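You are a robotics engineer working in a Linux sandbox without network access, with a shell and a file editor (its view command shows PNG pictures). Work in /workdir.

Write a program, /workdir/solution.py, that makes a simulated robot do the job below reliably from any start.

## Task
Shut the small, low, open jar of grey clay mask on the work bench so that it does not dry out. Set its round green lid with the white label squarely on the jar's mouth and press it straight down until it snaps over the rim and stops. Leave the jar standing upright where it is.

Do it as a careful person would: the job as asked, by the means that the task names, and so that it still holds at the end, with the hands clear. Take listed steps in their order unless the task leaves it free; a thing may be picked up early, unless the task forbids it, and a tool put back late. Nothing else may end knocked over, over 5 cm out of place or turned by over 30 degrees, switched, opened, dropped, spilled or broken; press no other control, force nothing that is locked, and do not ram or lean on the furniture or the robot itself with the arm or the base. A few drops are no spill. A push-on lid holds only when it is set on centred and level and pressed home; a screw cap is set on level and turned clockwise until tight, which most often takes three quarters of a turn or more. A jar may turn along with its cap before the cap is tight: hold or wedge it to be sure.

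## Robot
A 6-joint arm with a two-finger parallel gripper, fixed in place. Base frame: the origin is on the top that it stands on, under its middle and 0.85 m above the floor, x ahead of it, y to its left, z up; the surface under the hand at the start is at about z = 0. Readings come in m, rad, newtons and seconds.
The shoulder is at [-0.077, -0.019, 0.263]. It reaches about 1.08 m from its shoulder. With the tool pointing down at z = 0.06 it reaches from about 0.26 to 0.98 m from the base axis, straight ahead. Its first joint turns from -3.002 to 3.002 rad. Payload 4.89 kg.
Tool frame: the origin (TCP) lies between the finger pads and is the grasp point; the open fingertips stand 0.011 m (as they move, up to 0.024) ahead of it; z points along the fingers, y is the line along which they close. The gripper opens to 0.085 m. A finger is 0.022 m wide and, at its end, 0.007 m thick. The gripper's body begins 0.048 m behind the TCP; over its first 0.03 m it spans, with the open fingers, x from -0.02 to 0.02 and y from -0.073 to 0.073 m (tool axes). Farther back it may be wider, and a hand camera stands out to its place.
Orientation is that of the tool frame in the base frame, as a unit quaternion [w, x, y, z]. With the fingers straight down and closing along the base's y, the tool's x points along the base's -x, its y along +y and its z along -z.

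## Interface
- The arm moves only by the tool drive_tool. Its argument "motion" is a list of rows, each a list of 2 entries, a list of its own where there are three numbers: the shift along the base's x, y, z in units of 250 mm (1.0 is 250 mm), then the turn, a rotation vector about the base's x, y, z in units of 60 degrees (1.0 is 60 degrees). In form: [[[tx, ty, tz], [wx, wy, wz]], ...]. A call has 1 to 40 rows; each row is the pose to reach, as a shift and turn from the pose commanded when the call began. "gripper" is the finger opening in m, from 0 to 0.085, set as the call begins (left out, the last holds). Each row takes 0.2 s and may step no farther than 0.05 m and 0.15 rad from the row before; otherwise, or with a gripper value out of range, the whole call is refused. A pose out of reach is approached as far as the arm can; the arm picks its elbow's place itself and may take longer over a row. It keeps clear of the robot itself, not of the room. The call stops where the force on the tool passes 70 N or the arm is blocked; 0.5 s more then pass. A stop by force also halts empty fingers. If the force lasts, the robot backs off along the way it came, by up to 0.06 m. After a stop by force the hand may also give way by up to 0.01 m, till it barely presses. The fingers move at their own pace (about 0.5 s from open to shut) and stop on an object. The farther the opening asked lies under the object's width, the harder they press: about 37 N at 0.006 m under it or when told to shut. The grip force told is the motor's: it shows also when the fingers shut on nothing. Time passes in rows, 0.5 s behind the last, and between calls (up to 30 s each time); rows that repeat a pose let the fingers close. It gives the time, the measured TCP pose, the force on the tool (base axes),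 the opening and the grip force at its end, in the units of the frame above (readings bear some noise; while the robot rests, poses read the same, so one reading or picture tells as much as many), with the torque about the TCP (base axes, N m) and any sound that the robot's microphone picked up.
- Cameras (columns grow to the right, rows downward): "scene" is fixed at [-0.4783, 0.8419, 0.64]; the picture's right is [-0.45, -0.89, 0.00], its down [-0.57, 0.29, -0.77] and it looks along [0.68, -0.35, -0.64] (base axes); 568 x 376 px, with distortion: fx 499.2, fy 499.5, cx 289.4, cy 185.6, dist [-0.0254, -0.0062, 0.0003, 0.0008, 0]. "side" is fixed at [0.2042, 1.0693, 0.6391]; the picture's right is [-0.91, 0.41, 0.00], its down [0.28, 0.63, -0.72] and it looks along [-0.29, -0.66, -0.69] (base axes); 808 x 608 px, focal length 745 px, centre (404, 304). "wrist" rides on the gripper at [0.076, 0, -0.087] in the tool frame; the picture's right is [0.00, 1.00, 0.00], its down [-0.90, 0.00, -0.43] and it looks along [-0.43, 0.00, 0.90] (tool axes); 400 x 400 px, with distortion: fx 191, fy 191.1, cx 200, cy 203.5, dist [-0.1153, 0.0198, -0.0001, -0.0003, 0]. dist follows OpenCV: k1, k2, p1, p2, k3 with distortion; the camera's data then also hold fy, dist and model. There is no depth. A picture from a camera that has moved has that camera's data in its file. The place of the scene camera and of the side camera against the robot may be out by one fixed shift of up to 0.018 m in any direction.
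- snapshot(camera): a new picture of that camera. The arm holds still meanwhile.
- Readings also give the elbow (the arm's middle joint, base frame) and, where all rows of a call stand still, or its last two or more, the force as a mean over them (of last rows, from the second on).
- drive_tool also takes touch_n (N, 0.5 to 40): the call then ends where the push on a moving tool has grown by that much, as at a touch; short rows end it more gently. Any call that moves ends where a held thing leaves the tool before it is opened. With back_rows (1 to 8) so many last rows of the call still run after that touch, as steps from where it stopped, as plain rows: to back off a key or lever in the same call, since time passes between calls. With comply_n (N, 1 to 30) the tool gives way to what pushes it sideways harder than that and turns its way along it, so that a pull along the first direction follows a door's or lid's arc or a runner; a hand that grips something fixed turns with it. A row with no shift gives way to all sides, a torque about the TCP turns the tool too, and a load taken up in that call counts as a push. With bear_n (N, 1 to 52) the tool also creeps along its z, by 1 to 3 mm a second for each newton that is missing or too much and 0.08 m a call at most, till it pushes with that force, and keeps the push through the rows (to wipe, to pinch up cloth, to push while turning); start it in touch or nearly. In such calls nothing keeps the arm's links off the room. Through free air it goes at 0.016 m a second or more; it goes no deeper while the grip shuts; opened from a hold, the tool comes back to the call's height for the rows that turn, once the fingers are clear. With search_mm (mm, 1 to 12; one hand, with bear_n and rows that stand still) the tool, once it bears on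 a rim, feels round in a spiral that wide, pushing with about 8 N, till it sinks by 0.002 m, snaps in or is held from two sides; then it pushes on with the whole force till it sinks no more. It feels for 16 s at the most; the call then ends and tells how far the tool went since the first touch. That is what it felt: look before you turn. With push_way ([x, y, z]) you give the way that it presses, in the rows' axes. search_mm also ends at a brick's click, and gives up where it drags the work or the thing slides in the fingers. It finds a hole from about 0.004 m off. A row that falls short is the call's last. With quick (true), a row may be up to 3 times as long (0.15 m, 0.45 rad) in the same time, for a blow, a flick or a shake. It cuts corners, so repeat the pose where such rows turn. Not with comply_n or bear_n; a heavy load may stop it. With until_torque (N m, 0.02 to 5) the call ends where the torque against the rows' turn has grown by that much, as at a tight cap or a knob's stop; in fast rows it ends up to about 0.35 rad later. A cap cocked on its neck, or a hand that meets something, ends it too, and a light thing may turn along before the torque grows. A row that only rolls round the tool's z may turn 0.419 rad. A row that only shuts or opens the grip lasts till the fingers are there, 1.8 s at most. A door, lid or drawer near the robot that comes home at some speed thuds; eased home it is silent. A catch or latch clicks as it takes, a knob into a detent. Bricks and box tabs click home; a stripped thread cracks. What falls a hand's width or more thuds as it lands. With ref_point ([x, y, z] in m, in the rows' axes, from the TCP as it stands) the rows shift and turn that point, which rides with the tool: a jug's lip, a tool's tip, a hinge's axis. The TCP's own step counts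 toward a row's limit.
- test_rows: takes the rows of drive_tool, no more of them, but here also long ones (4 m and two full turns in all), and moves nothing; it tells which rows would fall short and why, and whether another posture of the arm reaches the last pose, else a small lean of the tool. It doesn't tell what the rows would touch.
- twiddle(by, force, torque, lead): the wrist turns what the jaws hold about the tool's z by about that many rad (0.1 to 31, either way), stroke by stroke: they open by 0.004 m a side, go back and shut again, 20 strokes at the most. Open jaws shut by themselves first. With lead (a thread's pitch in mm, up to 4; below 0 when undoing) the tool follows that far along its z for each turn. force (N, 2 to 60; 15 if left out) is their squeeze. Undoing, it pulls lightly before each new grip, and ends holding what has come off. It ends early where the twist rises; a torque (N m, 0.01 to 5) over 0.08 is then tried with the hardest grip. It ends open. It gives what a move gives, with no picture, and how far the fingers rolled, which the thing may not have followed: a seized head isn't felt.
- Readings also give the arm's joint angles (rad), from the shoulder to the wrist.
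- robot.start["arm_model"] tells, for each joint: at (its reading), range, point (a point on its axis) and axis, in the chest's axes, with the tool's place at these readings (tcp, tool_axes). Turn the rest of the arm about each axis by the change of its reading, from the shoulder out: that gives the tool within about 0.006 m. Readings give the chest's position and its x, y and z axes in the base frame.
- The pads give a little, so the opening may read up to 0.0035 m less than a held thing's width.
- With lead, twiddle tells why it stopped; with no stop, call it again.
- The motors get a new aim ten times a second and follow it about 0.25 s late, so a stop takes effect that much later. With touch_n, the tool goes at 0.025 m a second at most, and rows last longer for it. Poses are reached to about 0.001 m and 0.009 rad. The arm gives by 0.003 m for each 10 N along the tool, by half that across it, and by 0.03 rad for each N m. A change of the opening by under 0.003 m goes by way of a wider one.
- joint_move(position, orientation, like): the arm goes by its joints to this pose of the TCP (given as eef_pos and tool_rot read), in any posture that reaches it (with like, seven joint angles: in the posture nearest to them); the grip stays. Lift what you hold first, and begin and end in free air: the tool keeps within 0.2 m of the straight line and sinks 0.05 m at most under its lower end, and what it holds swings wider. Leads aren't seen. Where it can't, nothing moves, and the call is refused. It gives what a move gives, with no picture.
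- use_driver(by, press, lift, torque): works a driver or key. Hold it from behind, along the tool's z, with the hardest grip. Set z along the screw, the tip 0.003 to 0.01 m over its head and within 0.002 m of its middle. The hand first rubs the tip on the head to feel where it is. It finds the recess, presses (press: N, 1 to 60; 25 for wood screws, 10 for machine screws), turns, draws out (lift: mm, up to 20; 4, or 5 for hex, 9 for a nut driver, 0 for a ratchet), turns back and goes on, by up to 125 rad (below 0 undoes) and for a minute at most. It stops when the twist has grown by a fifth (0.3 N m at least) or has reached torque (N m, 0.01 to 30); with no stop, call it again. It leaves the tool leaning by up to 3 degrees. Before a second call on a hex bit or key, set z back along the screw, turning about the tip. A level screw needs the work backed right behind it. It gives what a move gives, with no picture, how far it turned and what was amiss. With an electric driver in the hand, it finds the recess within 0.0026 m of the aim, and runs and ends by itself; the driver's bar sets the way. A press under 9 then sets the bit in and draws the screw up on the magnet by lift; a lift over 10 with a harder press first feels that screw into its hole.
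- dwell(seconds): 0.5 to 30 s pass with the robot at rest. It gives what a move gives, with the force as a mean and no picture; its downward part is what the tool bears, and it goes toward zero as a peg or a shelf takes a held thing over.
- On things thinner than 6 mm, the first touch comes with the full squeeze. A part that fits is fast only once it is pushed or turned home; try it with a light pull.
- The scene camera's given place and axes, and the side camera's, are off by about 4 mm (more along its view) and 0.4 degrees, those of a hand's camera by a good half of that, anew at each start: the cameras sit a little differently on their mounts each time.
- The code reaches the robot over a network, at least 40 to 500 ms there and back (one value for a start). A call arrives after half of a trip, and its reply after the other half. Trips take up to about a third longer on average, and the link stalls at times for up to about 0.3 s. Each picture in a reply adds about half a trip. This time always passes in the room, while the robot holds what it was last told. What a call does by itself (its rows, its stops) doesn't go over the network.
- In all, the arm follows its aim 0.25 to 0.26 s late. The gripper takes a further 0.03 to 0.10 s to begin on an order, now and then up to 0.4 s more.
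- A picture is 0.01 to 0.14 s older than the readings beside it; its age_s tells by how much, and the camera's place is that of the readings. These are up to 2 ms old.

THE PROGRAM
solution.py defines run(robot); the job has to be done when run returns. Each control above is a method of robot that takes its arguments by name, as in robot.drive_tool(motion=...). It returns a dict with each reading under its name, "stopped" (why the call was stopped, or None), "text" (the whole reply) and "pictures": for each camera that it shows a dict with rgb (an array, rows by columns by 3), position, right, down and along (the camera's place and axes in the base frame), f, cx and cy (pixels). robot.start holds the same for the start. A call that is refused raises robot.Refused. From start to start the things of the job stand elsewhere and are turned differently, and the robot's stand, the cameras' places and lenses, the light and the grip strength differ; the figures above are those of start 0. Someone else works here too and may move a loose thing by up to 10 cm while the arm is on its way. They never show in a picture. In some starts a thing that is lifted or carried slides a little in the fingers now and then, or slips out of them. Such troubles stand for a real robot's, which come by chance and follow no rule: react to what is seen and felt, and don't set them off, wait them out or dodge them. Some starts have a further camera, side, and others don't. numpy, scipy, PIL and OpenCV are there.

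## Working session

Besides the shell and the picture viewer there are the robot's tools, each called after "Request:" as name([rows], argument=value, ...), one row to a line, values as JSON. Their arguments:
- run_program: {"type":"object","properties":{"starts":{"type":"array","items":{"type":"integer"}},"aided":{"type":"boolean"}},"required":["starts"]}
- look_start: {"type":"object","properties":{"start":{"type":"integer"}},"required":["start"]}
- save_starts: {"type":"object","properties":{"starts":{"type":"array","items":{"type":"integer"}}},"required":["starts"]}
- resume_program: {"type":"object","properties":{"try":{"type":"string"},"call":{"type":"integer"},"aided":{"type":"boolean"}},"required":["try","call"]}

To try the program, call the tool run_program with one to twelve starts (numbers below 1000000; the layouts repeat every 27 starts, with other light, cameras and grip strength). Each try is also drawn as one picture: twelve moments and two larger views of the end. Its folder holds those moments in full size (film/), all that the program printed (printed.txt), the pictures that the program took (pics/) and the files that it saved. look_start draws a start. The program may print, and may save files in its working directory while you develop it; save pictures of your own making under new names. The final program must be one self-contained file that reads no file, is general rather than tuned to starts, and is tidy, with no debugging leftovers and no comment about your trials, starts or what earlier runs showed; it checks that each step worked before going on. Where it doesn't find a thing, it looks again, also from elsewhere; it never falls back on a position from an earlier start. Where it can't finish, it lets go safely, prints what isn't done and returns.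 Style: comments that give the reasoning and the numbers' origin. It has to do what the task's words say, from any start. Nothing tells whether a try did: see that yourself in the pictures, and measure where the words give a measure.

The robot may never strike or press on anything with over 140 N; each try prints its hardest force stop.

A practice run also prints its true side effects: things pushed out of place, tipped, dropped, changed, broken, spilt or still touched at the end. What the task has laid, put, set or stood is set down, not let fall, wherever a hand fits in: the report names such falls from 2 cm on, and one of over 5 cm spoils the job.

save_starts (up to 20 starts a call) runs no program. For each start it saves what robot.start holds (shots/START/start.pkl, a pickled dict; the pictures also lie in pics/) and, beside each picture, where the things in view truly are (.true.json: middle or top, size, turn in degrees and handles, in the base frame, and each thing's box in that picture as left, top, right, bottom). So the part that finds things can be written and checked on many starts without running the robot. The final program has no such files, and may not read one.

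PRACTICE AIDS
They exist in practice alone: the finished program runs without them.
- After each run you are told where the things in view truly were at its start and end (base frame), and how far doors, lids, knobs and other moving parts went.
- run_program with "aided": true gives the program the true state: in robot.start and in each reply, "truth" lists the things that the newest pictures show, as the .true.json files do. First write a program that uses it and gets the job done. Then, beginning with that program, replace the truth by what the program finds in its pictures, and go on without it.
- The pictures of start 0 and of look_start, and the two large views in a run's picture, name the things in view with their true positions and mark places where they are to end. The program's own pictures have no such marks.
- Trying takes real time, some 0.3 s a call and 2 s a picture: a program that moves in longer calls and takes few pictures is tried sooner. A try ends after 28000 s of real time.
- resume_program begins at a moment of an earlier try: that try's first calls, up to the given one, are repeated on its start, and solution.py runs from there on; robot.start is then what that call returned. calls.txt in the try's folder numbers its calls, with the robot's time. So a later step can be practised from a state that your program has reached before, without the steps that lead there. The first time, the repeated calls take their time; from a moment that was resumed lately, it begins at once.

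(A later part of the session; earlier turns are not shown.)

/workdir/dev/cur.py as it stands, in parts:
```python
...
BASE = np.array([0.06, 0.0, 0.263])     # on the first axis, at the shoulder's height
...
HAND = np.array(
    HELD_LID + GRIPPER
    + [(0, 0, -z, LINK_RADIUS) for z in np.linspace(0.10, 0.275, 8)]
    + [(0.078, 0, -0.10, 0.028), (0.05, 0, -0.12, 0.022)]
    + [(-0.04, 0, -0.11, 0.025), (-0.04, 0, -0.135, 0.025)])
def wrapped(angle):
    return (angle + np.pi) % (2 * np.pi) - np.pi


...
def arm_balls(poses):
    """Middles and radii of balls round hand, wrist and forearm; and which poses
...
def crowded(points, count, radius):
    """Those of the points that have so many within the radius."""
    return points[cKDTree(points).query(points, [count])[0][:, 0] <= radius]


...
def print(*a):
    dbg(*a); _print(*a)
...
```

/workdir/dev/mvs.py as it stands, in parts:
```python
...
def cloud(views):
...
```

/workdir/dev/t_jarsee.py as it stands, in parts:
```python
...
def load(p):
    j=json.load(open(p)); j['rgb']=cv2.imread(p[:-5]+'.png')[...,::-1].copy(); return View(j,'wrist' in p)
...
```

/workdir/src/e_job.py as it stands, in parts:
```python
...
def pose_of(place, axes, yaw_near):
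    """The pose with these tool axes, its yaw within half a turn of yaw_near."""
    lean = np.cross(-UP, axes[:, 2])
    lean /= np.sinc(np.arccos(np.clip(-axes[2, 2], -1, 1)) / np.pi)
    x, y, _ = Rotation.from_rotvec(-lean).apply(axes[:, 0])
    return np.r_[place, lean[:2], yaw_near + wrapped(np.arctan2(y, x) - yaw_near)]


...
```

Request:
run_program(starts=[8100,8101,8102,8103,8107,8109,8110,8112], aided=true)

```text
start 8100: the program ran to its end; ended at 179 s after 94 calls; force stops 0; side effects: none; picture: runs/038_start8100/film.png
truly, at the start (base frame, m): clay mask jar middle [0.04, 0.659, 0.025], turned -40.0 degrees; open refill pouch middle [0.25, 0.57, 0.126], turned 82.0 degrees; spray nozzle middle [0.24, 0.752, 0.27], turned to 90.0 degrees (shut 0.0, open 90.0); trigger middle [0.24, 0.767, 0.238], turned to -0.0 degrees (shut 0.0, open 19.0); measuring jug middle [0.29, 0.38, 0.073], turned -120.0 degrees; spray head middle [0.24, 0.8, 0.149], turned -90.0 degrees; spray bottle middle [0.24, 0.8, 0.119], turned -90.0 degrees
truly, at the end (base frame, m): clay mask jar middle [0.04, 0.661, 0.025], turned -40.0 degrees; lid middle [0.04, 0.661, 0.048], turned -94.0 degrees; spray nozzle middle [0.24, 0.752, 0.27], turned to 90.0 degrees (shut 0.0, open 90.0); trigger middle [0.24, 0.767, 0.238], turned to -0.0 degrees (shut 0.0, open 19.0); spray head middle [0.24, 0.8, 0.149], turned -90.0 degrees; open refill pouch middle [0.25, 0.57, 0.126], turned 82.0 degrees; spray bottle middle [0.24, 0.8, 0.119], turned -90.0 degrees; middle bench drawer middle [0.071, 0.63, -0.138], slid to 0.0 (shut 0.0, open 0.34); measuring jug middle [0.29, 0.38, 0.073], turned -120.0 degrees; oil vial middle [0.42, 0.746, 0.029],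 turned -90.0 degrees; scouring sponge middle [0.21, 1.0, 0.015]
truly, parts that move: spray nozzle turns from 0 (shut) to 90 (open) degrees: 90 at the start, 90 to 90 on the way, 90 at the end; trigger turns from 0 (shut) to 19 (open) degrees: -0 at the start, -0 to -0 on the way, -0 at the end; shower gel bottle flip lid turns from 0 (shut) to 150 (open) degrees: -0 at the start, -0 to -0 on the way, -0 at the end; junior shampoo bottle flip lid turns from 0 (shut) to 150 (open) degrees: -0 at the start, -0 to -0 on the way, -0 at the end; middle bench drawer slides from 0 (shut) to 340 (open) mm: 0 at the start, 0 to 0 on the way, 0 at the end
DROP 0.014 [(array([-0.011,  0.013,  0.051]), 14)]
Trouble: dropped.
The jar is shut.

start 8101: the program ran to its end; ended at 213 s after 106 calls; force stops 0; side effects: none; picture: runs/038_start8101/film.png
truly, at the start (base frame, m): clay mask jar middle [0.339, 0.807, 0.025], turned -21.0 degrees; open refill pouch middle [0.25, 0.62, 0.126], turned 82.0 degrees; measuring jug middle [0.29, 0.43, 0.073], turned -120.0 degrees; spray nozzle middle [0.24, 0.802, 0.27], turned to 90.0 degrees (shut 0.0, open 90.0); trigger middle [0.24, 0.816, 0.238], turned to -0.0 degrees (shut 0.0, open 19.0); spray head middle [0.24, 0.849, 0.149], turned -90.0 degrees; plastic tumbler middle [0.47, 0.57, 0.046], turned -90.0 degrees; bottle brush middle [0.175, 0.1, 0.032], turned -88.0 degrees; spray bottle middle [0.24, 0.85, 0.119], turned -90.0 degrees
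truly, at the end (base frame, m): clay mask jar middle [0.341, 0.807, 0.025], turned -21.0 degrees; lid middle [0.341, 0.807, 0.048], turned -17.0 degrees; spray bottle middle [0.24, 0.85, 0.119], turned -90.0 degrees; trigger middle [0.24, 0.816, 0.238], turned to -0.0 degrees (shut 0.0, open 19.0); spray head middle [0.24, 0.849, 0.149], turned -90.0 degrees; spray nozzle middle [0.24, 0.802, 0.27], turned to 90.0 degrees (shut 0.0, open 90.0); funnel middle [0.4, 0.97, 0.063], turned -90.0 degrees; open refill pouch middle [0.25, 0.62, 0.126], turned 82.0 degrees; plastic tumbler middle [0.47, 0.57, 0.046], turned -90.0 degrees; scouring sponge middle [0.21, 1.05, 0.015]; soap dish middle [0.53, 1.07, 0.012], turned -90.0 degrees; measuring jug middle [0.29, 0.43, 0.073], turned -120.0 degrees; bar of soap middle [0.36, 1.21, 0.015], turned -75.0 degrees
truly, parts that move: spray nozzle turns from 0 (shut) to 90 (open) degrees: 90 at the start, 90 to 90 on the way, 90 at the end; trigger turns from 0 (shut) to 19 (open) degrees: -0 at the start, -0 to -0 on the way, -0 at the end; shower gel bottle flip lid turns from 0 (shut) to 150 (open) degrees: -0 at the start, -0 to -0 on the way, -0 at the end; soap dispenser pump slides from 0 (shut) to 13 (open) mm: -0 at the start, -0 to -0 on the way, -0 at the end
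Trouble: the arm was stopped: stopped in row 7: the arm was blocked; the commanded pose is now the measured one.
The jar is shut.

start 8102: the program ran to its end; ended at 223 s after 119 calls; force stops 0; side effects: none; picture: runs/038_start8102/film.png
truly, at the start (base frame, m): clay mask jar middle [0.142, 0.624, 0.025], turned 42.0 degrees; measuring jug middle [0.29, 0.33, 0.073], turned -120.0 degrees; open refill pouch middle [0.25, 0.52, 0.126], turned 82.0 degrees; plastic tumbler middle [0.47, 0.47, 0.046], turned -90.0 degrees; spray nozzle middle [0.24, 0.702, 0.27], turned to 90.0 degrees (shut 0.0, open 90.0); vial cap middle [0.331, 0.65, 0.054], turned -90.0 degrees; trigger middle [0.24, 0.717, 0.238], turned to -0.0 degrees (shut 0.0, open 19.0); washing up bowl middle [0.4, 0.0, 0.075], turned -90.0 degrees; oil vial middle [0.331, 0.65, 0.029], turned -90.0 degrees; spray head middle [0.24, 0.75, 0.149], turned -90.0 degrees; bottle brush middle [0.175, 0.0, 0.032], turned -88.0 degrees
truly, at the end (base frame, m): clay mask jar middle [0.144, 0.624, 0.025], turned 43.0 degrees; spray nozzle middle [0.24, 0.702, 0.27], turned to 90.0 degrees (shut 0.0, open 90.0); trigger middle [0.24, 0.717, 0.238], turned to -0.0 degrees (shut 0.0, open 19.0); spray head middle [0.24, 0.75, 0.149], turned -90.0 degrees; lid middle [0.144, 0.624, 0.048], turned -135.0 degrees; spray bottle middle [0.24, 0.75, 0.119], turned -90.0 degrees; open refill pouch middle [0.25, 0.52, 0.126], turned 82.0 degrees; vial cap middle [0.331, 0.65, 0.054], turned -90.0 degrees; oil vial middle [0.331, 0.65, 0.029], turned -90.0 degrees; scouring sponge middle [0.21, 0.95, 0.015]; middle bench drawer middle [0.071, 0.58, -0.138], slid to 0.0 (shut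 0.0, open 0.34); measuring jug middle [0.29, 0.33, 0.073], turned -120.0 degrees; funnel middle [0.4, 0.87, 0.063], turned -90.0 degrees; plastic tumbler middle [0.47, 0.47, 0.046], turned -90.0 degrees
truly, parts that move: spray nozzle turns from 0 (shut) to 90 (open) degrees: 90 at the start, 90 to 90 on the way, 90 at the end; trigger turns from 0 (shut) to 19 (open) degrees: -0 at the start, -0 to -0 on the way, -0 at the end; shower gel bottle flip lid turns from 0 (shut) to 150 (open) degrees: -0 at the start, -0 to -0 on the way, -0 at the end; junior shampoo bottle flip lid turns from 0 (shut) to 150 (open) degrees: -0 at the start, -0 to -0 on the way, -0 at the end; middle bench drawer slides from 0 (shut) to 340 (open) mm: 0 at the start, 0 to 0 on the way, 0 at the end
DROP 0.017 [(array([-0.039,  0.01 ,  0.033]), 57)]
Trouble: dropped.
The jar is shut.

start 8103: the program ran to its end; ended at 183 s after 118 calls; force stops 0; side effects: none; picture: runs/038_start8103/film.png
truly, at the start (base frame, m): clay mask jar middle [0.109, 0.501, 0.025], turned 65.0 degrees; spray nozzle middle [0.24, 0.752, 0.27], turned to 90.0 degrees (shut 0.0, open 90.0); trigger middle [0.24, 0.766, 0.238], turned to -0.0 degrees (shut 0.0, open 19.0); spray head middle [0.24, 0.799, 0.149], turned -90.0 degrees; open refill pouch middle [0.25, 0.57, 0.126], turned 82.0 degrees; spray bottle middle [0.24, 0.8, 0.119], turned -90.0 degrees; measuring jug middle [0.29, 0.38, 0.073], turned -120.0 degrees; lid middle [0.02, 0.82, 0.005], turned -90.0 degrees; vial cap middle [0.42, 0.662, 0.054], turned -90.0 degrees; oil vial middle [0.42, 0.662, 0.029], turned -90.0 degrees
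truly, at the end (base frame, m): clay mask jar middle [0.111, 0.501, 0.025], turned 65.0 degrees; lid middle [0.111, 0.501, 0.048], turned -143.0 degrees; open refill pouch middle [0.25, 0.57, 0.126], turned 82.0 degrees; measuring jug middle [0.29, 0.38, 0.073], turned -120.0 degrees; spray nozzle middle [0.24, 0.752, 0.27], turned to 90.0 degrees (shut 0.0, open 90.0); trigger middle [0.24, 0.766, 0.238], turned to -0.0 degrees (shut 0.0, open 19.0); spray head middle [0.24, 0.799, 0.149], turned -90.0 degrees; spray bottle middle [0.24, 0.8, 0.119], turned -90.0 degrees; vial cap middle [0.42, 0.662, 0.054], turned -90.0 degrees; plastic tumbler middle [0.47, 0.52, 0.046], turned -90.0 degrees; oil vial middle [0.42, 0.662, 0.029], turned -90.0 degrees
truly, parts that move: spray nozzle turns from 0 (shut) to 90 (open) degrees: 90 at the start, 90 to 90 on the way, 90 at the end; trigger turns from 0 (shut) to 19 (open) degrees: -0 at the start, -0 to -0 on the way, -0 at the end; shower gel bottle flip lid turns from 0 (shut) to 150 (open) degrees: -0 at the start, -0 to -0 on the way, -0 at the end; junior shampoo bottle flip lid turns from 0 (shut) to 150 (open) degrees: -0 at the start, -0 to -0 on the way, -0 at the end
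DROP 0.008 [(array([-0.007,  0.009,  0.052]), 12)]
Trouble: dropped.
The jar is shut.

start 8107: the program ran to its end; ended at 159 s after 112 calls; force stops 0; side effects: none; picture: runs/038_start8107/film.png
truly, at the start (base frame, m): clay mask jar middle [0.752, 0.051, 0.025], turned -52.0 degrees; lid middle [0.62, -0.02, 0.005], turned 180.0 degrees; spray nozzle middle [0.552, -0.24, 0.27], turned to 90.0 degrees (shut 0.0, open 90.0); trigger middle [0.566, -0.24, 0.238], turned to -0.0 degrees (shut 0.0, open 19.0); spray head middle [0.599, -0.24, 0.149], turned 180.0 degrees; spray bottle middle [0.6, -0.24, 0.119], turned 180.0 degrees; open refill pouch middle [0.37, -0.25, 0.126], turned -8.0 degrees; middle bench drawer middle [0.43, -0.072, -0.138], slid to 0.0 (shut 0.0, open 0.34)
truly, at the end (base frame, m): clay mask jar middle [0.753, 0.054, 0.025], turned -52.0 degrees; lid middle [0.753, 0.054, 0.048], turned -139.0 degrees; spray head middle [0.599, -0.24, 0.149], turned 180.0 degrees; trigger middle [0.566, -0.24, 0.238], turned to -0.0 degrees (shut 0.0, open 19.0); scouring sponge middle [0.8, -0.21, 0.015]; spray nozzle middle [0.552, -0.24, 0.27], turned to 90.0 degrees (shut 0.0, open 90.0); spray bottle middle [0.6, -0.24, 0.119], turned 180.0 degrees; left bench drawer middle [0.957, -0.072, -0.138], slid to 0.0 (shut 0.0, open 0.34)
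truly, parts that move: spray nozzle turns from 0 (shut) to 90 (open) degrees: 90 at the start, 90 to 90 on the way, 90 at the end; trigger turns from 0 (shut) to 19 (open) degrees: -0 at the start, -0 to -0 on the way, -0 at the end; middle bench drawer slides from 0 (shut) to 340 (open) mm: 0 at the start, 0 to 0 on the way, 0 at the end; left bench drawer slides from 0 (shut) to 340 (open) mm: 0 at the start, 0 to 0 on the way, 0 at the end
DROP 0.015 [(array([0.017, 0.   , 0.051]), 14)]
Trouble: dropped.
Trouble: the lid is not home.
The jar is shut.

start 8109: the program ran to its end; ended at 146 s after 98 calls; force stops 0; side effects: none; picture: runs/038_start8109/film.png
truly, at the start (base frame, m): clay mask jar middle [0.371, 0.641, 0.025], turned -134.0 degrees; measuring jug middle [0.29, 0.33, 0.073], turned -120.0 degrees; washing up bowl middle [0.4, 0.0, 0.075], turned -90.0 degrees; open refill pouch middle [0.25, 0.52, 0.126], turned 82.0 degrees; bottle brush middle [0.175, 0.0, 0.032], turned -88.0 degrees; plastic tumbler middle [0.47, 0.47, 0.046], turned -90.0 degrees
truly, at the end (base frame, m): clay mask jar middle [0.371, 0.641, 0.025], turned -134.0 degrees; lid middle [0.371, 0.641, 0.048], turned -154.0 degrees; open refill pouch middle [0.25, 0.52, 0.126], turned 82.0 degrees; spray bottle middle [0.24, 0.75, 0.119], turned -90.0 degrees; vial cap middle [0.555, 0.65, 0.054], turned -90.0 degrees; trigger middle [0.24, 0.716, 0.238], turned to -0.0 degrees (shut 0.0, open 19.0); oil vial middle [0.555, 0.65, 0.029], turned -90.0 degrees; plastic tumbler middle [0.47, 0.47, 0.046], turned -90.0 degrees; spray nozzle middle [0.24, 0.702, 0.27], turned to 90.0 degrees (shut 0.0, open 90.0); spray head middle [0.24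, 0.749, 0.149], turned -90.0 degrees; funnel middle [0.4, 0.87, 0.063], turned -90.0 degrees; measuring jug middle [0.29, 0.33, 0.073], turned -120.0 degrees; scouring sponge middle [0.21, 0.95, 0.015]; soap dish middle [0.53, 0.97, 0.012], turned -90.0 degrees
truly, parts that move: spray nozzle turns from 0 (shut) to 90 (open) degrees: 90 at the start, 90 to 90 on the way, 90 at the end; trigger turns from 0 (shut) to 19 (open) degrees: -0 at the start, -0 to -0 on the way, -0 at the end; shower gel bottle flip lid turns from 0 (shut) to 150 (open) degrees: -0 at the start, -0 to -0 on the way, -0 at the end; junior shampoo bottle flip lid turns from 0 (shut) to 150 (open) degrees: -0 at the start, -0 to -0 on the way, -0 at the end
DROP 0.005 [(array([0.001, 0.005, 0.052]), 9)]
Trouble: dropped.
The jar is shut.

start 8110: the program ran to its end; ended at 201 s after 108 calls; force stops 0; side effects: none; picture: runs/038_start8110/film.png
truly, at the start (base frame, m): clay mask jar middle [0.379, 0.522, 0.025], turned 78.0 degrees; lid middle [0.02, 0.77, 0.005], turned -90.0 degrees; spray nozzle middle [0.24, 0.702, 0.27], turned to 90.0 degrees (shut 0.0, open 90.0)
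truly, at the end (base frame, m): clay mask jar middle [0.381, 0.523, 0.025], turned 80.0 degrees; lid middle [0.381, 0.523, 0.048], turned -125.0 degrees; open refill pouch middle [0.25, 0.52, 0.126], turned 82.0 degrees; plastic tumbler middle [0.47, 0.47, 0.046], turned -90.0 degrees; measuring jug middle [0.29, 0.33, 0.073], turned -120.0 degrees; spray nozzle middle [0.24, 0.702, 0.27], turned to 90.0 degrees (shut 0.0, open 90.0); trigger middle [0.24, 0.717, 0.238], turned to -0.0 degrees (shut 0.0, open 19.0); vial cap middle [0.557, 0.65, 0.054], turned -90.0 degrees; oil vial middle [0.557, 0.65, 0.029], turned -90.0 degrees; spray head middle [0.24, 0.75, 0.149], turned -90.0 degrees; spray bottle middle [0.24, 0.75, 0.119], turned -90.0 degrees; funnel middle [0.4, 0.87, 0.063], turned -90.0 degrees; mouthwash bottle middle [0.52, 0.54, 0.599], turned -89.0 degrees; middle bench drawer middle [0.071, 0.58, -0.138], slid to 0.0 (shut 0.0, open 0.34); shower gel bottle middle [0.52, 0.66, 0.58], turned -98.0 degrees
truly, parts that move: spray nozzle turns from 0 (shut) to 90 (open) degrees: 90 at the start, 90 to 90 on the way, 90 at the end; trigger turns from 0 (shut) to 19 (open) degrees: -0 at the start, -0 to -0 on the way, -0 at the end; shower gel bottle flip lid turns from 0 (shut) to 150 (open) degrees: -0 at the start, -0 to -0 on the way, -0 at the end; junior shampoo bottle flip lid turns from 0 (shut) to 150 (open) degrees: -0 at the start, -0 to -0 on the way, -0 at the end; middle bench drawer slides from 0 (shut) to 340 (open) mm: 0 at the start, 0 to 0 on the way, 0 at the end; left bench drawer slides from 0 (shut) to 340 (open) mm: 0 at the start, 0 to 0 on the way, 0 at the end
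DROP 0.007 [(array([0.006, 0.003, 0.052]), 10)]
Trouble: dropped.
The jar is shut.

start 8112: the program ran to its end; ended at 529 s after 344 calls; force stops 0; side effects: none; picture: runs/038_start8112/film.png
truly, at the start (base frame, m): clay mask jar middle [0.159, 0.637, 0.025], turned -111.0 degrees; measuring jug middle [0.29, 0.43, 0.073], turned -120.0 degrees; washing up bowl middle [0.4, 0.1, 0.075], turned -90.0 degrees; bottle brush middle [0.175, 0.1, 0.032], turned -88.0 degrees; open refill pouch middle [0.25, 0.62, 0.126], turned 82.0 degrees; plastic tumbler middle [0.47, 0.57, 0.046], turned -90.0 degrees
truly, at the end (base frame, m): clay mask jar middle [0.159, 0.637, 0.025], turned -111.0 degrees; spray nozzle middle [0.24, 0.802, 0.27], turned to 90.0 degrees (shut 0.0, open 90.0); trigger middle [0.24, 0.816, 0.238], turned to -0.0 degrees (shut 0.0, open 19.0); spray head middle [0.24, 0.849, 0.149], turned -90.0 degrees; open refill pouch middle [0.25, 0.62, 0.126], turned 82.0 degrees; lid middle [0.179, 0.672, 0.032], turned -98.0 degrees; spray bottle middle [0.24, 0.85, 0.119], turned -90.0 degrees; measuring jug middle [0.29, 0.43, 0.073], turned -120.0 degrees
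truly, parts that move: spray nozzle turns from 0 (shut) to 90 (open) degrees: 90 at the start, 90 to 90 on the way, 90 at the end; trigger turns from 0 (shut) to 19 (open) degrees: -0 at the start, -0 to -0 on the way, -0 at the end; shower gel bottle flip lid turns from 0 (shut) to 150 (open) degrees: -0 at the start, -0 to -0 on the way, -0 at the end; middle bench drawer slides from 0 (shut) to 340 (open) mm: 0 at the start, 0 to 0 on the way, 0 at the end
Trouble: the lid has slipped out of the fingers.
DROP 0.018 [(array([0.021, 0.036, 0.032]), 57)]
Trouble: dropped.
Trouble: the lid is not to be seen anywhere that the hand has room.
Trouble: the lid is not to be seen anywhere that the hand has room.
Trouble: the lid is not to be seen anywhere that the hand has room.
Trouble: the lid is not to be seen anywhere that the hand has room.
Trouble: the lid is not to be seen anywhere that the hand has room.
Trouble: the lid is not to be seen anywhere that the hand has room.
Not done: the lid is not pressed home on the jar.
```

```bash
cd /workdir && cp dev/final_v2.py solution.py; grep -h "grip" runs/038_*/dbg.txt | tr '\n' '|'; echo; cat runs/038_start8101/dbg.txt | cut -c1-150; echo; cat runs/038_start8107/dbg.txt | cut -c1-150 | grep -v leg; echo;  cat runs/038_start8112/dbg.txt | cut -c1-150 | head -48
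```

```text
 44   grip 0.0712 25.9| 66   grip 0.0714 30.1| 45   grip 0.072 20.2| 75   grip 0.0719 20.9| 45   grip 0.0711 22.7| 75   grip 0.0719 24.3| 95   grip 0.0707 27.9| 44   grip 0.0716 29.1| 66   grip 0.0716 29.6| 45   grip 0.0711 18.6| 67   grip 0.0719 20.0| 45   grip 0.0712 34.0| 72   grip 0.072 35.8| 55   grip 0.0703 34.3| 83   grip 0.0725 35.4| 45   grip 0.0713 28.8| 60   grip 0.0714 28.4|
 30   mount [ 0.8  0.3 -7.8]
 34   tilt 30.0 [ 0.016  0.865  0.019 -0.011 -0.523  6.263]
 34   leg [-0.04  0.87  0.12 -0.01 -0.52  6.26] 0.168
 37   see [ 22.5 870.2   2. ] [0.5 0.1]
 39   see [ 22.7 869.8   1.1] [0.1 0. ]
 41   see [2.220e+01 8.697e+02 3.000e-01] [ 1.2 -0.1]
 45   grip 0.072 20.2
 46   bench -0.0001 lid z -0.0002 0.072
 46   held [-9.3  0.1 17.4] [ 1.1 -0.3]
 47   leg [ 0.11  0.79  0.14  0.08 -0.53  4.54] 0.059
 48   leg [ 0.2   0.72  0.31  0.17 -0.52  3.06] 0.034
 49   leg [ 0.3   0.72  0.3   0.17 -0.51  2.8 ] 0.032
 50   leg [ 0.38  0.71  0.21  0.16 -0.43  2.68] 0.034
 51   leg [ 0.41  0.74  0.12  0.05 -0.2   2.7 ] 0.032
 52   leg [ 0.43  0.77  0.08 -0.04  0.01  2.75] 0.034
 53   leg [0.43 0.79 0.08 0.04 0.38 2.82] 0.033
 54    # 54 None stopped in row 7: the arm was blocked; the commanded pose is now the measured one
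 54 Trouble: the arm was stopped: stopped in row 7: the arm was blocked; the commanded pose is now the measured one.
 54   leg [0.43 0.81 0.1  0.09 0.18 2.5 ] 0.034
 55   leg [ 0.39  0.81  0.11  0.2  -0.02  2.17] 0.033
 56   leg [ 0.35  0.78  0.2   0.35 -0.23  1.81] 0.035
 57   leg [ 0.28  0.73  0.3   0.39 -0.37  1.89] 0.031
 58   leg [ 0.2   0.71  0.3   0.3  -0.46  2.59] 0.032
 59   leg [ 0.11  0.79  0.13  0.16 -0.48  4.38] 0.034
 60   leg [ 0.02  0.87  0.08 -0.01 -0.52  6.26] 0.062
 65   see [ 22.9 868.9   1.5] [-1.6 -0.8]
 65   tilt -20.0 [ 0.023  0.87   0.019  0.321 -0.138  4.305]
 65   leg [ 0.01  0.84  0.12  0.32 -0.14  4.31] 0.09
 67   see [ 19.6 866.5  -1.2] [-0.3 -0.1]
 69   see [ 19.7 867.1  -1.1] [-0.4  0.1]
 71   see [ 19.7 867.5  -1. ] [-0.3  0.1]
 75   grip 0.0719 20.9
 76   bench 0.0002 lid z -0.0010 0.0719
 76   held [ 6.1 -0.4 17.5] [0.2 0. ]
 77   leg [ 0.17  0.73  0.27  0.05 -0.34  5.09] 0.037
 78   leg [ 0.28  0.71  0.31  0.03 -0.38  5.76] 0.033
 79   leg [ 0.35  0.72  0.23  0.13 -0.45  6.05] 0.031
 80   leg [ 0.37  0.74  0.17  0.22 -0.27  6.02] 0.033
 81   leg [0.34 0.8  0.12 0.26 0.16 5.61] 0.034
 82   leg [0.33 0.81 0.13 0.23 0.27 5.58] 0.022
 84   held [ 6.5 -0.1 16.9] [0.1 0.5]
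 84   rim r 31.6 n 101
 87   held [ 6.6 -0.1 17.1] [0.1 0.3]
 92   touch True [ 0.4 -1.8 44.8]
 93    # 93 snap None
 93   push [ 1. -1. 43.] True
 97   see [341.8 805.3  43.2] [-0.1 -0.1]
101   top 0.0518 [-5.3, -4.5, 29.2] True
105   see [342.6 805.6  43.4] [-0.2 -0. ]
105   lid [ 2.2 -1.  43.4]
106 The jar is shut.

 31   mount [ 1.8  2.2 -4.5]
 35   tilt 0.0 [ 0.619 -0.018  0.016  0.     0.     1.31 ]
 37   see [620.  -18.3   1.4] [ 0.2 -1.1]
 39   see [620.1 -18.6   0.9] [-0.2 -1.5]
 41   see [ 6.201e+02 -1.980e+01  6.000e-01] [0.2 0.2]
 45   grip 0.0711 18.6
 46   bench 0.0003 lid z 0.0005 0.0711
 46   held [-0.8 -0.2 15.8] [0.4 0.4]
 50   held [-1.3 -0.2 16. ] [-0.2  0.9]
 50   rim r 31.8 n 118
 54 DROP 0.015 [(array([0.017, 0.   , 0.051]), 14)]
 54 Trouble: dropped.
 57   see [767.7  52.5  46.4] [13.9  1. ]
 57   tilt 0.0 [0.768 0.052 0.063 0.    0.    3.066]
 59   see [767.1  52.1  47. ] [14.6  1. ]
 61   see [766.8  52.1  47.3] [15.2  1.1]
 63   see [767.7  51.9  46.1] [13.5  1.2]
 64   see [768.   52.1  46.1] [13.3  1.2]
 67   grip 0.0719 20.0
 68   bench 0.0003 lid z 0.0467 0.0719
 68   held [ 1.1 -0.1 14.7] [15.1  0.3]
 72   held [ 0.7 -0.1 15.1] [15.3  0.4]
 72   rim r 31.8 n 120
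 75   held [ 0.5 -0.2 14.9] [0.1 1.2]
 80   touch True [-0.1 -0.3 44.8]
 81    # 81 snap None
 81   push [ 1.5 -0.4 40. ] True
 85   see [751.6  53.9  44.3] [0.4 0.1]
 89   top 0.0516 [-5.6, 0.4, 27.7] True
 93   see [745.7  55.3  50.2] [4.7 1.2]
 93   lid [-5.1  1.7 50.2]
 93 Trouble: the lid is not home.
 96   see [746.2  55.   49.5] [4.3 1.9]
 96   tilt 0.0 [0.746 0.055 0.066 0.    0.    3.072]
 98   see [751.1  53.4  44.7] [1.4 0.2]
100   see [751.8  53.3  43.8] [1.1 0.1]
102   see [752.1  53.5  43.4] [-0.1 -0.5]
103   see [752.2  53.5  43.6] [-0.1 -0.4]
107   top 0.0517 [-5.6, 0.0, 27.3] True
111   see [752.7  53.7  43.4] [0.4 0. ]
111   lid [ 1.8  0.2 43.4]
112 The jar is shut.

 31   mount [ 1.  -0.5 -2.9]
 35   tilt -10.0 [ 0.016  0.867  0.018  0.021 -0.173  3.262]
 35   leg [-0.    0.86  0.12  0.02 -0.17  3.26] 0.104
 37   see [1.820e+01 8.695e+02 4.000e-01] [0.8 0.3]
 39   see [ 18.4 869.7   0. ] [ 0.2 -0.1]
 41   see [ 1.940e+01  8.698e+02 -2.000e-01] [-0.3  0. ]
 45   grip 0.0713 28.8
 46   bench 0.0003 lid z -0.0004 0.0713
 46   held [ 1.4  0.  17.9] [-0.2  0.2]
 47 Trouble: the lid has slipped out of the fingers.
 50   see [1.790e+01 8.643e+02 4.000e-01] [-0.2  0.4]
 50   tilt -10.0 [ 0.018  0.864  0.018  0.021 -0.173  3.261]
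 50   leg [ 0.    0.86  0.12  0.02 -0.17  3.26] 0.08
 52   see [1.740e+01 8.642e+02 7.000e-01] [0.5 0.4]
 54   see [1.800e+01 8.643e+02 7.000e-01] [0.  0.2]
 56   see [ 1.860e+01  8.646e+02 -2.000e-01] [-0.2  0.2]
 60   grip 0.0714 28.4
 61   bench 0.0002 lid z 0.0001 0.0714
 61   held [ 1.6  0.2 17.8] [-0.2  0.2]
 62   leg [ 0.16  0.64  0.17  0.01 -0.17  3.22] 0.018
 64   held [ 1.  -0.2 18.2] [-0.5  0.5]
 64   rim r 31.6 n 106
 68 DROP 0.018 [(array([0.021, 0.036, 0.032]), 57)]
 68 Trouble: dropped.
 74   leg [-0.09  0.74  0.38  0.03 -0.2   3.28] 0.018
103   mount [0.  0.1 0.6]
107   leg [0.19 0.7  0.35 0.   0.   4.26] 0.072
109   leg [0.22 0.73 0.38 0.   0.   4.26] 0.044
111   leg [0.22 0.67 0.35 0.   0.   4.26] 0.042
113   leg [0.16 0.67 0.38 0.   0.   4.26] 0.05
115   leg [0.16 0.73 0.35 0.   0.   4.26] 0.079
117   overhead [0.158 0.636] 5 [[0.158, 0.636], [0.155, 0.628]]
117 Trouble: the lid is not to be seen anywhere that the hand has room.
123   leg [-0.16  0.72  0.38  0.05 -0.19  3.38] 0.078
152   mount [-0.5  0.1 -0.6]
156   leg [0.19 0.7  0.35 0.   0.   4.26] 0.075
158   leg [0.22 0.73 0.38 0.   0.   4.26] 0.047
160   leg [0.22 0.67 0.35 0.   0.   4.26] 0.047
162   leg [0.16 0.67 0.38 0.   0.   4.26] 0.053
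164   leg [0.16 0.73 0.35 0.   0.   4.26] 0.085
166   overhead [0.155 0.628] 5 [[0.155, 0.628], [0.155, 0.628]]
166 Trouble: the lid is not to be seen anywhere that the hand has room.
172   leg [-0.01  0.75  0.38  0.01 -0.2   3.18] 0.085
201   mount [0.3 0.3 0.6]
205 Trouble: the lid is not to be seen anywhere that the hand has room.
211   leg [-0.09  0.74  0.38  0.03 -0.2   3.28] 0.193
240   mount [ 0.6 -0.2  0. ]
244   leg [0.19 0.7  0.35 0.   0.   4.26] 0.067
```

```bash
cd /workdir && python3 - <<'E'
import pickle,glob,numpy as np
for d in ['036_start8103','038_start8103','036_start8110','037_start8110','038_start8110']:
    L=pickle.load(open(f'runs/{d}/log.pkl','rb'))
    print(d,[(r['opening'],r['finger_force']) for r in L[1:] if r.get('call')=='drive_tool' and 0.066<r['opening']<0.074][:6])
L=pickle.load(open('runs/038_start8101/log.pkl','rb'))
for i in (52,53,54,55):
    r=L[i]; print(i,r['text'][:900]); print('  rows',len(r['args']['motion']))
E
```

```text
036_start8103 [(0.0716, 33.9), (0.0716, 33.7), (0.0709, 31.0), (0.0709, 32.0), (0.0709, 31.6), (0.0709, 31.9)]
038_start8103 [(0.0716, 29.1), (0.0716, 28.6), (0.0705, 33.3), (0.0705, 33.3), (0.0705, 32.7), (0.0705, 33.4)]
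036_start8110 [(0.072, 38.4), (0.072, 39.0), (0.072, 38.7), (0.072, 38.0), (0.072, 38.9), (0.072, 39.0)]
037_start8110 [(0.0716, 38.3), (0.0716, 38.6), (0.0716, 38.9), (0.0716, 38.4), (0.0716, 39.0), (0.0716, 38.9)]
038_start8110 [(0.0703, 34.3), (0.0703, 34.8), (0.0703, 34.8), (0.0703, 34.0), (0.0703, 34.4), (0.0703, 34.8)]
52 time: 106.7
eef_pos: [0.4119, 0.7461, 0.1155]
tool_rot: [0.092, 0.216, 0.971, 0.044]
contact_force: [0.6, 1.2, -0.5]
wrist_torque: [0.0, 0.03, 0.01]
opening: 0.072
finger_force: 20.1
joint angles: [1.009, 0.92, 0.0, 1.136, 2.203, 1.716, 1.438]
elbow: [0.2326, 0.2904, 0.5235]
joints allow a turn about the tool's z of: [1.571, -4.363]
chest position: [-0.0001, 0.0, 0.263]
chest axes: [[1.0, 0.0, 0.0], [0.0, 1.0, 0.0], [0.0, 0.0, 1.0]]
  rows 8
53 time: 108.5
eef_pos: [0.4267, 0.7693, 0.0793]
tool_rot: [-0.002, 0.196, 0.98, -0.024]
contact_force: [0.4, -0.7, -1.0]
wrist_torque: [0.01, 0.02, 0.04]
opening: 0.072
finger_force: 20.5
joint angles: [0.972, 1.114, 0.0, 0.782, 1.85, 1.585, 1.367]
elbow: [0.2698, 0.3234, 0.4527]
joints allow a turn about the tool's z of: [1.571, -4.363]
chest position: [-0.0001, 0.0, 0.263]
chest axes: [[1.0, -0.0001, 0.0], [0.0001, 1.0, -0.0001], [0.0, 0.0001, 1.0]]
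  rows 5
54 time: 110.7
eef_pos: [0.4327, 0.7925, 0.0814]
tool_rot: [-0.182, 0.158, 0.971, -0.007]
contact_force: [-0.1, 0.2, 0.0]
wrist_torque: [-0.03, 0.02, -0.02]
opening: 0.072
finger_force: 19.8
joint angles: [0.892, 1.3, 0.0, 0.396, 1.497, 1.264, 1.185]
elbow: [0.3093, 0.3223, 0.3744]
joints allow a turn about the tool's z of: [1.745, -4.189]
the forearm leant on something, up to 22 N
chest position: [-0.0001, 0.0, 0.263]
chest axes: [[1.0, 0.0, 0.0001], [0.0, 1.0, 0.0], [-0.0001, 0.0, 1.0]]
stops so far: 1
stopped in row 7: the arm was blocked; the commanded pose is now the measured one
  rows 7
55 time: 114.2
eef_pos: [0.4252, 0.8131, 0.0953]
tool_rot: [-0.099, 0.31, 0.945, 0.018]
contact_force: [-0.2, -0.7, 0.1]
wrist_torque: [-0.05, -0.02, 0.03]
opening: 0.072
finger_force: 20.0
joint angles: [0.942, 1.199, 0.0, 0.583, 1.756, 1.372, 1.574]
elbow: [0.2842, 0.3263, 0.418]
joints allow a turn about the tool's z of: [1.396, -4.538]
the forearm leant on something, up to 9 N
chest position: [-0.0001, 0.0, 0.263]
chest axes: [[1.0, 0.0001, 0.0], [-0.0001, 1.0, 0.0], [0.0, 0.0, 1.0]]
stops so far: 1
  rows 7
```

View /workdir/runs/038_start8101/film.png

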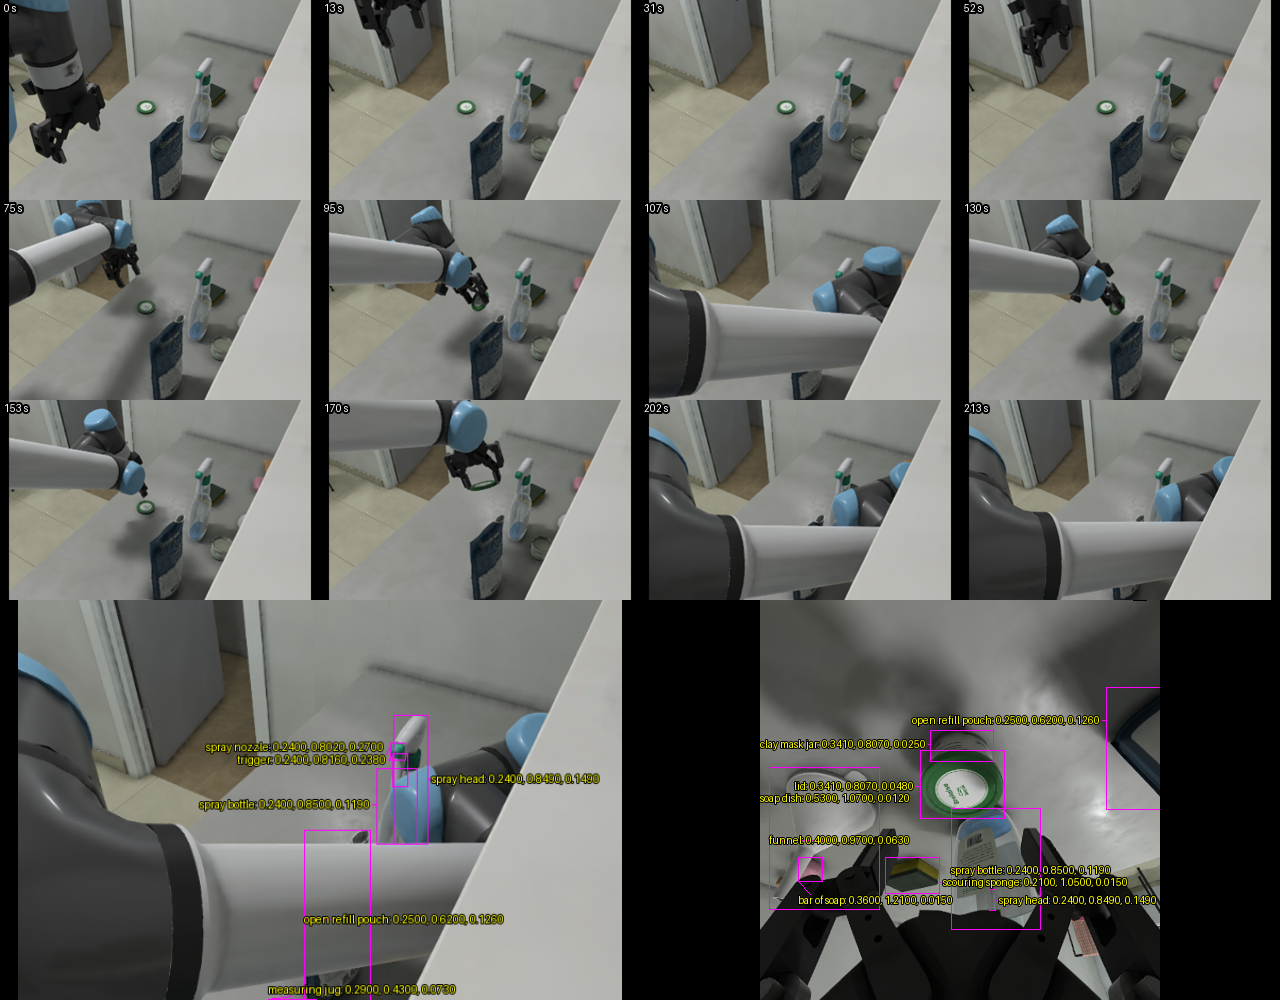

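```bash
cd /workdir && cat > dev/t_wall.py <<'E'
import sys,pickle,time,glob
exec(''.join(open(f'/workdir/src/{f}.py').read() for f in('a_head','b_vision','c_map','d_grip','e_job')))
def dbg(*a): pass
np.set_printoptions(precision=3,suppress=True,linewidth=190)
L=pickle.load(open('/workdir/runs/038_start8101/log.pkl','rb')); r=L[54]
axes=Rotation.from_quat(np.roll(r['tool_rot'],-1)).as_matrix(); j=r['joint angles']
pose=pose_of(np.array(r['eef_pos']),axes,j[0]+np.pi-j[-1]); b,rad,_=arm_balls(pose[None]); k=(b[0][:,0]+rad).argmax()
print('farthest ball',k,len(HAND),b[0][k],'its side at x',b[0][k][0]+rad[k])
seen=set()
for f in sorted(glob.glob('/workdir/runs/*/cloud.pkl'))[::-1]:
    n=int(f.split('start')[-1].split('/')[0])%27
    if n in seen: continue
    P,eye,lids,jars=pickle.load(open(f,'rb')); P=P.astype(float)
    seen.add(n)
    P=crowded(P[(P[:,2]>0.018)&(np.linalg.norm(P[:,:2]-BASE[:2],axis=1)>0.25)],15,0.01)
    low=P[P[:,2]<=0.36]; high=crowded(P[P[:,2]>0.36],100,0.08)
    if len(high)<10: print(n,'no high'); continue
    c=np.median(high[:,:2],0); w=np.linalg.svd(high[:,:2]-c,full_matrices=False)[2]; way=w[1]*np.sign(w[1]@(c-eye[:2]))
    front=np.percentile(high[:,:2]@way,[5,25,50])
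    cells=np.unique(np.round(low[:,:2]/0.01),axis=0)*0.01
    h,e=np.histogram(cells@way-front[1],np.arange(-0.3,0.4,0.02))
    print(n,f.split('/')[-2],len(high),'way',way,'front',front,'len %.2f'%np.ptp(high[:,:2]@w[0]),'peak %.2f'%(e[h.argmax()]+0.01),h.max(),h[20:29])
E
python3 dev/t_wall.py
```

```text
farthest ball 38 28 [0.579 0.607 0.327] its side at x 0.6203251977577735
12 038_start8112 24274 way [ 1.    -0.012] front [0.405 0.411 0.416] len 1.23 peak 0.19 244 [ 96 144 219 232 244 186  33   0   0]
10 038_start8110 21933 way [ 0.998 -0.058] front [0.361 0.379 0.394] len 1.40 peak 0.19 237 [ 73 122 187 213 237 169 105  53  15]
9 038_start8109 21832 way [ 0.997 -0.075] front [0.35  0.37  0.383] len 1.40 peak 0.19 227 [ 63 105 144 191 227 195 116  53   7]
7 038_start8107 15116 way [-0.153 -0.988] front [0.281 0.32  0.346] len 1.38 peak 0.21 119 [102 118  97  93 110 119 103 103  81]
3 038_start8103 20277 way [ 1.    -0.008] front [0.407 0.412 0.417] len 1.41 peak 0.19 236 [ 90 145 214 235 236 110  10   1   0]
2 038_start8102 23124 way [ 0.998 -0.056] front [0.368 0.382 0.394] len 1.41 peak 0.17 256 [100 137 191 256 217 141  72  13   6]
1 038_start8101 22869 way [ 1.    -0.004] front [0.41  0.414 0.418] len 1.23 peak 0.19 246 [108 143 195 225 246 221  96   8   0]
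0 038_start8100 22817 way [ 0.999 -0.034] front [0.386 0.394 0.401] len 1.40 peak 0.17 254 [ 95 143 202 254 254 199 123  52   2]
5 034_start5027 20651 way [ 1.    -0.024] front [0.391 0.4   0.407] len 1.41 peak 0.17 254 [ 81 111 193 254 226 184  98  14   0]
4 034_start5026 18181 way [ 0.998 -0.056] front [0.365 0.38  0.393] len 1.41 peak 0.19 236 [ 84 126 137 204 236 234 187 142  87]
26 034_start5021 23028 way [ 1.    -0.019] front [0.397 0.404 0.41 ] len 1.41 peak 0.17 249 [ 70 117 216 249 238 184  58   2   0]
6 032_start5028 22501 way [ 1.    -0.024] front [0.396 0.403 0.409] len 1.41 peak 0.17 251 [ 75 117 209 251 249 187  45   5   0]
13 022_start3010 21131 way [ 1.    -0.029] front [0.39  0.399 0.406] len 1.38 peak 0.17 259 [ 98 124 179 259 222 154  61   8   0]
11 022_start3008 23593 way [ 0.999 -0.045] front [0.377 0.388 0.398] len 1.41 peak 0.17 269 [ 63 119 187 269 265 190  94  23   0]
8 022_start3005 20982 way [1.    0.003] front [0.418 0.421 0.424] len 1.24 peak 0.21 232 [ 94 117 154 186 230 232 135  13   1]
15 021_start2013 18241 way [ 0.997 -0.077] front [0.35  0.367 0.383] len 1.41 peak 0.19 241 [114 141 184 207 241 196 129  91  52]
14 021_start2012 25325 way [ 0.999 -0.036] front [0.382 0.392 0.399] len 1.08 peak 0.17 272 [ 81 146 201 272 228 170  58  21   2]
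22 019_start22 20991 way [ 0.999 -0.037] front [0.382 0.393 0.402] len 1.40 peak 0.17 272 [ 79 118 196 272 237 165  89  21   3]
16 019_start16 23525 way [ 0.999 -0.048] front [0.374 0.385 0.395] len 1.40 peak 0.19 237 [ 93 134 195 236 237 187 143  46  20]
25 013_start25 24310 way [ 0.999 -0.049] front [0.371 0.385 0.398] len 1.40 peak 0.19 256 [ 82 114 185 220 256 177 110  25   4]
24 013_start24 21937 way [ 1.   -0.03] front [0.392 0.398 0.404] len 1.27 peak 0.17 267 [ 69 107 190 267 247 221 122  30   0]
21 013_start21 21671 way [ 0.998 -0.061] front [0.362 0.378 0.393] len 1.41 peak 0.19 228 [ 87  96 158 200 228 228 162  94  18]
20 013_start20 16559 way [ 0.995 -0.102] front [0.332 0.357 0.379] len 1.43 peak 0.17 187 [100 122 143 187 173 145  83  48  13]
19 013_start19 23604 way [ 0.999 -0.043] front [0.377 0.388 0.398] len 1.38 peak 0.19 269 [ 88 126 176 225 269 227 182 112  17]
18 013_start18 22513 way [ 0.999 -0.04 ] front [0.38  0.39  0.399] len 1.40 peak 0.17 258 [ 75 119 191 258 250 212 169  63  10]
23 010_start23 21983 way [ 0.997 -0.074] front [0.349 0.367 0.384] len 1.39 peak 0.19 235 [100 123 165 188 235 211 148 100  50]
17 010_start17 21648 way [ 0.999 -0.047] front [0.375 0.386 0.397] len 1.42 peak 0.19 264 [ 52  89 150 221 264 201 129  48   5]
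```

```bash
cd /workdir && cat > dev/t_wall2.py <<'E'
import sys,pickle,time,glob
exec(''.join(open(f'/workdir/src/{f}.py').read() for f in('a_head','b_vision','c_map','d_grip','e_job')))
def dbg(*a): pass
np.set_printoptions(precision=3,suppress=True,linewidth=190)
rows=[]
for f in sorted(glob.glob('/workdir/runs/*/cloud.pkl'))[::-1]:
    n=int(f.split('start')[-1].split('/')[0])%27
    if int(f.split('/')[-2][:3])<10: continue
    P,eye,lids,jars=pickle.load(open(f,'rb')); P=P.astype(float)
    P=crowded(P[(P[:,2]>0.018)&(np.linalg.norm(P[:,:2]-BASE[:2],axis=1)>0.25)],15,0.01)
    low=P[P[:,2]<=0.36]
    t=time.time()
    cells=np.unique(np.round(low[:,:2]/0.02),axis=0)*0.02
    ang=np.radians(np.arange(0,180,1.0)); ways=np.c_[np.cos(ang),np.sin(ang)]
    bins=np.arange(-1.5,1.5,0.01)
    C=np.array([np.histogram(cells@w,bins)[0] for w in ways]).astype(float)
    C=ndimage.gaussian_filter1d(C,1.5,axis=1)*2*0.02
    i,j=np.unravel_index(C.argmax(),C.shape); way=ways[i]; d=bins[j]+0.005
    C2=C.copy()
    far=np.abs((eye[:2]@ways.T)[:,None]-bins[None,:-1])
    # second best: lines at least 0.15 nearer to the eye or at another angle
    dang=np.abs(wrapped(2*(ang-ang[i])))/2
    C2[(dang[:,None]<0.35)&(abs(far-far[i,j])<0.12)]=0
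    k,l=np.unravel_index(C2.argmax(),C.shape)
    rows.append((n,f.split('/')[-2],np.degrees(ang[i]).round(),round(d,3),'at y=.7: %.3f'%((d-0.7*way[1])/way[0]) if abs(way[0])>0.7 else 'at x=.5: %.3f'%((d-0.5*way[0])/way[1]),'len %.2f'%C[i,j],'next %.2f'%C2[k,l],np.degrees(ang[k]).round(),round(bins[l],2),'%.2fs'%(time.time()-t)))
rows.sort(key=lambda r:r[0])
cnt={}
for r in rows:
    cnt[r[0]]=cnt.get(r[0],0)+1
    if cnt[r[0]]<=(6 if r[0] in(7,1,9,10) else 1): print(*r)
print(len(rows),'min len',sorted(r[5] for r in rows)[:8],'max next',sorted(r[6] for r in rows)[-5:])
print(sorted(r[4] for r in rows)[:12],sorted(r[4] for r in rows)[-5:])
E
python3 dev/t_wall2.py
```

```text
0 038_start8100 178.0 -0.565 at y=.7: 0.590 len 1.44 next 0.72 165.0 -0.31 0.07s
1 038_start8101 178.0 -0.565 at y=.7: 0.590 len 1.46 next 0.71 3.0 0.27 0.06s
1 033_start5023 177.0 -0.565 at y=.7: 0.602 len 1.38 next 0.80 166.0 -0.33 0.06s
1 010_start28 179.0 -0.585 at y=.7: 0.597 len 1.45 next 0.75 3.0 0.28 0.06s
2 038_start8102 178.0 -0.565 at y=.7: 0.590 len 1.39 next 0.62 4.0 0.28 0.07s
3 038_start8103 178.0 -0.565 at y=.7: 0.590 len 1.42 next 0.68 10.0 0.54 0.06s
4 034_start5026 176.0 -0.565 at y=.7: 0.615 len 1.38 next 0.79 166.0 -0.35 0.07s
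5 034_start5027 178.0 -0.565 at y=.7: 0.590 len 1.40 next 0.65 5.0 0.29 0.06s
6 032_start5028 178.0 -0.565 at y=.7: 0.590 len 1.39 next 0.68 5.0 0.29 0.07s
7 038_start8107 92.0 -0.635 at x=.5: -0.618 len 1.20 next 0.72 66.0 -0.08 0.06s
7 034_start5029 89.0 -0.595 at x=.5: -0.604 len 1.31 next 0.78 103.0 -0.58 0.07s
7 033_start5029 89.0 -0.605 at x=.5: -0.614 len 1.23 next 0.75 101.0 -0.55 0.06s
7 022_start3004 90.0 -0.615 at x=.5: -0.615 len 1.31 next 0.82 103.0 -0.57 0.06s
7 020_start2005 90.0 -0.615 at x=.5: -0.615 len 1.17 next 0.79 103.0 -0.58 0.06s
7 014_start1006 90.0 -0.625 at x=.5: -0.625 len 1.21 next 0.81 102.0 -0.57 0.06s
8 022_start3005 178.0 -0.575 at y=.7: 0.600 len 1.39 next 0.66 166.0 -0.33 0.06s
9 038_start8109 178.0 -0.585 at y=.7: 0.610 len 1.37 next 0.65 10.0 0.54 0.06s
9 034_start6030 178.0 -0.575 at y=.7: 0.600 len 1.44 next 0.66 163.0 -0.18 0.07s
9 033_start6030 178.0 -0.575 at y=.7: 0.600 len 1.41 next 0.66 169.0 -0.36 0.07s
9 031_start6030 178.0 -0.575 at y=.7: 0.600 len 1.44 next 0.68 10.0 0.54 0.07s
9 031_start6003 178.0 -0.575 at y=.7: 0.600 len 1.37 next 0.66 164.0 -0.31 0.07s
9 026_start6030 178.0 -0.575 at y=.7: 0.600 len 1.41 next 0.67 10.0 0.54 0.07s
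10 038_start8110 179.0 -0.575 at y=.7: 0.587 len 1.38 next 0.66 163.0 -0.17 0.09s
10 037_start8110 179.0 -0.575 at y=.7: 0.587 len 1.38 next 0.73 167.0 -0.26 0.09s
10 037_start7003 179.0 -0.585 at y=.7: 0.597 len 1.28 next 0.75 10.0 0.55 0.08s
10 037_start6004 178.0 -0.575 at y=.7: 0.600 len 1.36 next 0.70 167.0 -0.26 0.08s
10 037_start3007 178.0 -0.575 at y=.7: 0.600 len 1.40 next 0.72 20.0 0.5 0.08s
10 036_start8110 179.0 -0.585 at y=.7: 0.597 len 1.41 next 0.65 10.0 0.55 0.07s
11 022_start3008 178.0 -0.575 at y=.7: 0.600 len 1.46 next 0.68 10.0 0.54 0.07s
12 038_start8112 178.0 -0.565 at y=.7: 0.590 len 1.46 next 0.70 3.0 0.27 0.07s
13 022_start3010 178.0 -0.565 at y=.7: 0.590 len 1.41 next 0.67 5.0 0.29 0.06s
14 021_start2012 177.0 -0.555 at y=.7: 0.592 len 1.43 next 0.71 4.0 0.28 0.06s
15 021_start2013 178.0 -0.575 at y=.7: 0.600 len 1.40 next 0.79 9.0 0.54 0.08s
16 019_start16 177.0 -0.565 at y=.7: 0.602 len 1.41 next 0.65 9.0 0.53 0.06s
17 010_start17 178.0 -0.585 at y=.7: 0.610 len 1.40 next 0.71 10.0 0.55 0.07s
18 013_start18 178.0 -0.575 at y=.7: 0.600 len 1.42 next 0.72 166.0 -0.33 0.06s
19 013_start19 178.0 -0.575 at y=.7: 0.600 len 1.45 next 0.69 10.0 0.55 0.06s
20 013_start20 178.0 -0.565 at y=.7: 0.590 len 1.33 next 0.68 9.0 0.54 0.07s
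21 013_start21 178.0 -0.585 at y=.7: 0.610 len 1.33 next 0.71 166.0 -0.34 0.06s
22 019_start22 178.0 -0.565 at y=.7: 0.590 len 1.43 next 0.77 9.0 0.54 0.08s
23 010_start23 178.0 -0.575 at y=.7: 0.600 len 1.39 next 0.64 168.0 -0.35 0.06s
24 013_start24 178.0 -0.575 at y=.7: 0.600 len 1.42 next 0.61 5.0 0.29 0.06s
25 013_start25 178.0 -0.575 at y=.7: 0.600 len 1.39 next 0.68 9.0 0.53 0.06s
26 034_start5021 178.0 -0.565 at y=.7: 0.590 len 1.42 next 0.68 5.0 0.29 0.06s
115 min len ['len 1.17', 'len 1.20', 'len 1.21', 'len 1.23', 'len 1.28', 'len 1.31', 'len 1.31', 'len 1.33'] max next ['next 0.79', 'next 0.79', 'next 0.80', 'next 0.81', 'next 0.82']
['at x=.5: -0.604', 'at x=.5: -0.614', 'at x=.5: -0.615', 'at x=.5: -0.615', 'at x=.5: -0.618', 'at x=.5: -0.625', 'at y=.7: 0.580', 'at y=.7: 0.580', 'at y=.7: 0.580', 'at y=.7: 0.580', 'at y=.7: 0.587', 'at y=.7: 0.587'] ['at y=.7: 0.610', 'at y=.7: 0.610', 'at y=.7: 0.612', 'at y=.7: 0.615', 'at y=.7: 0.615']
```

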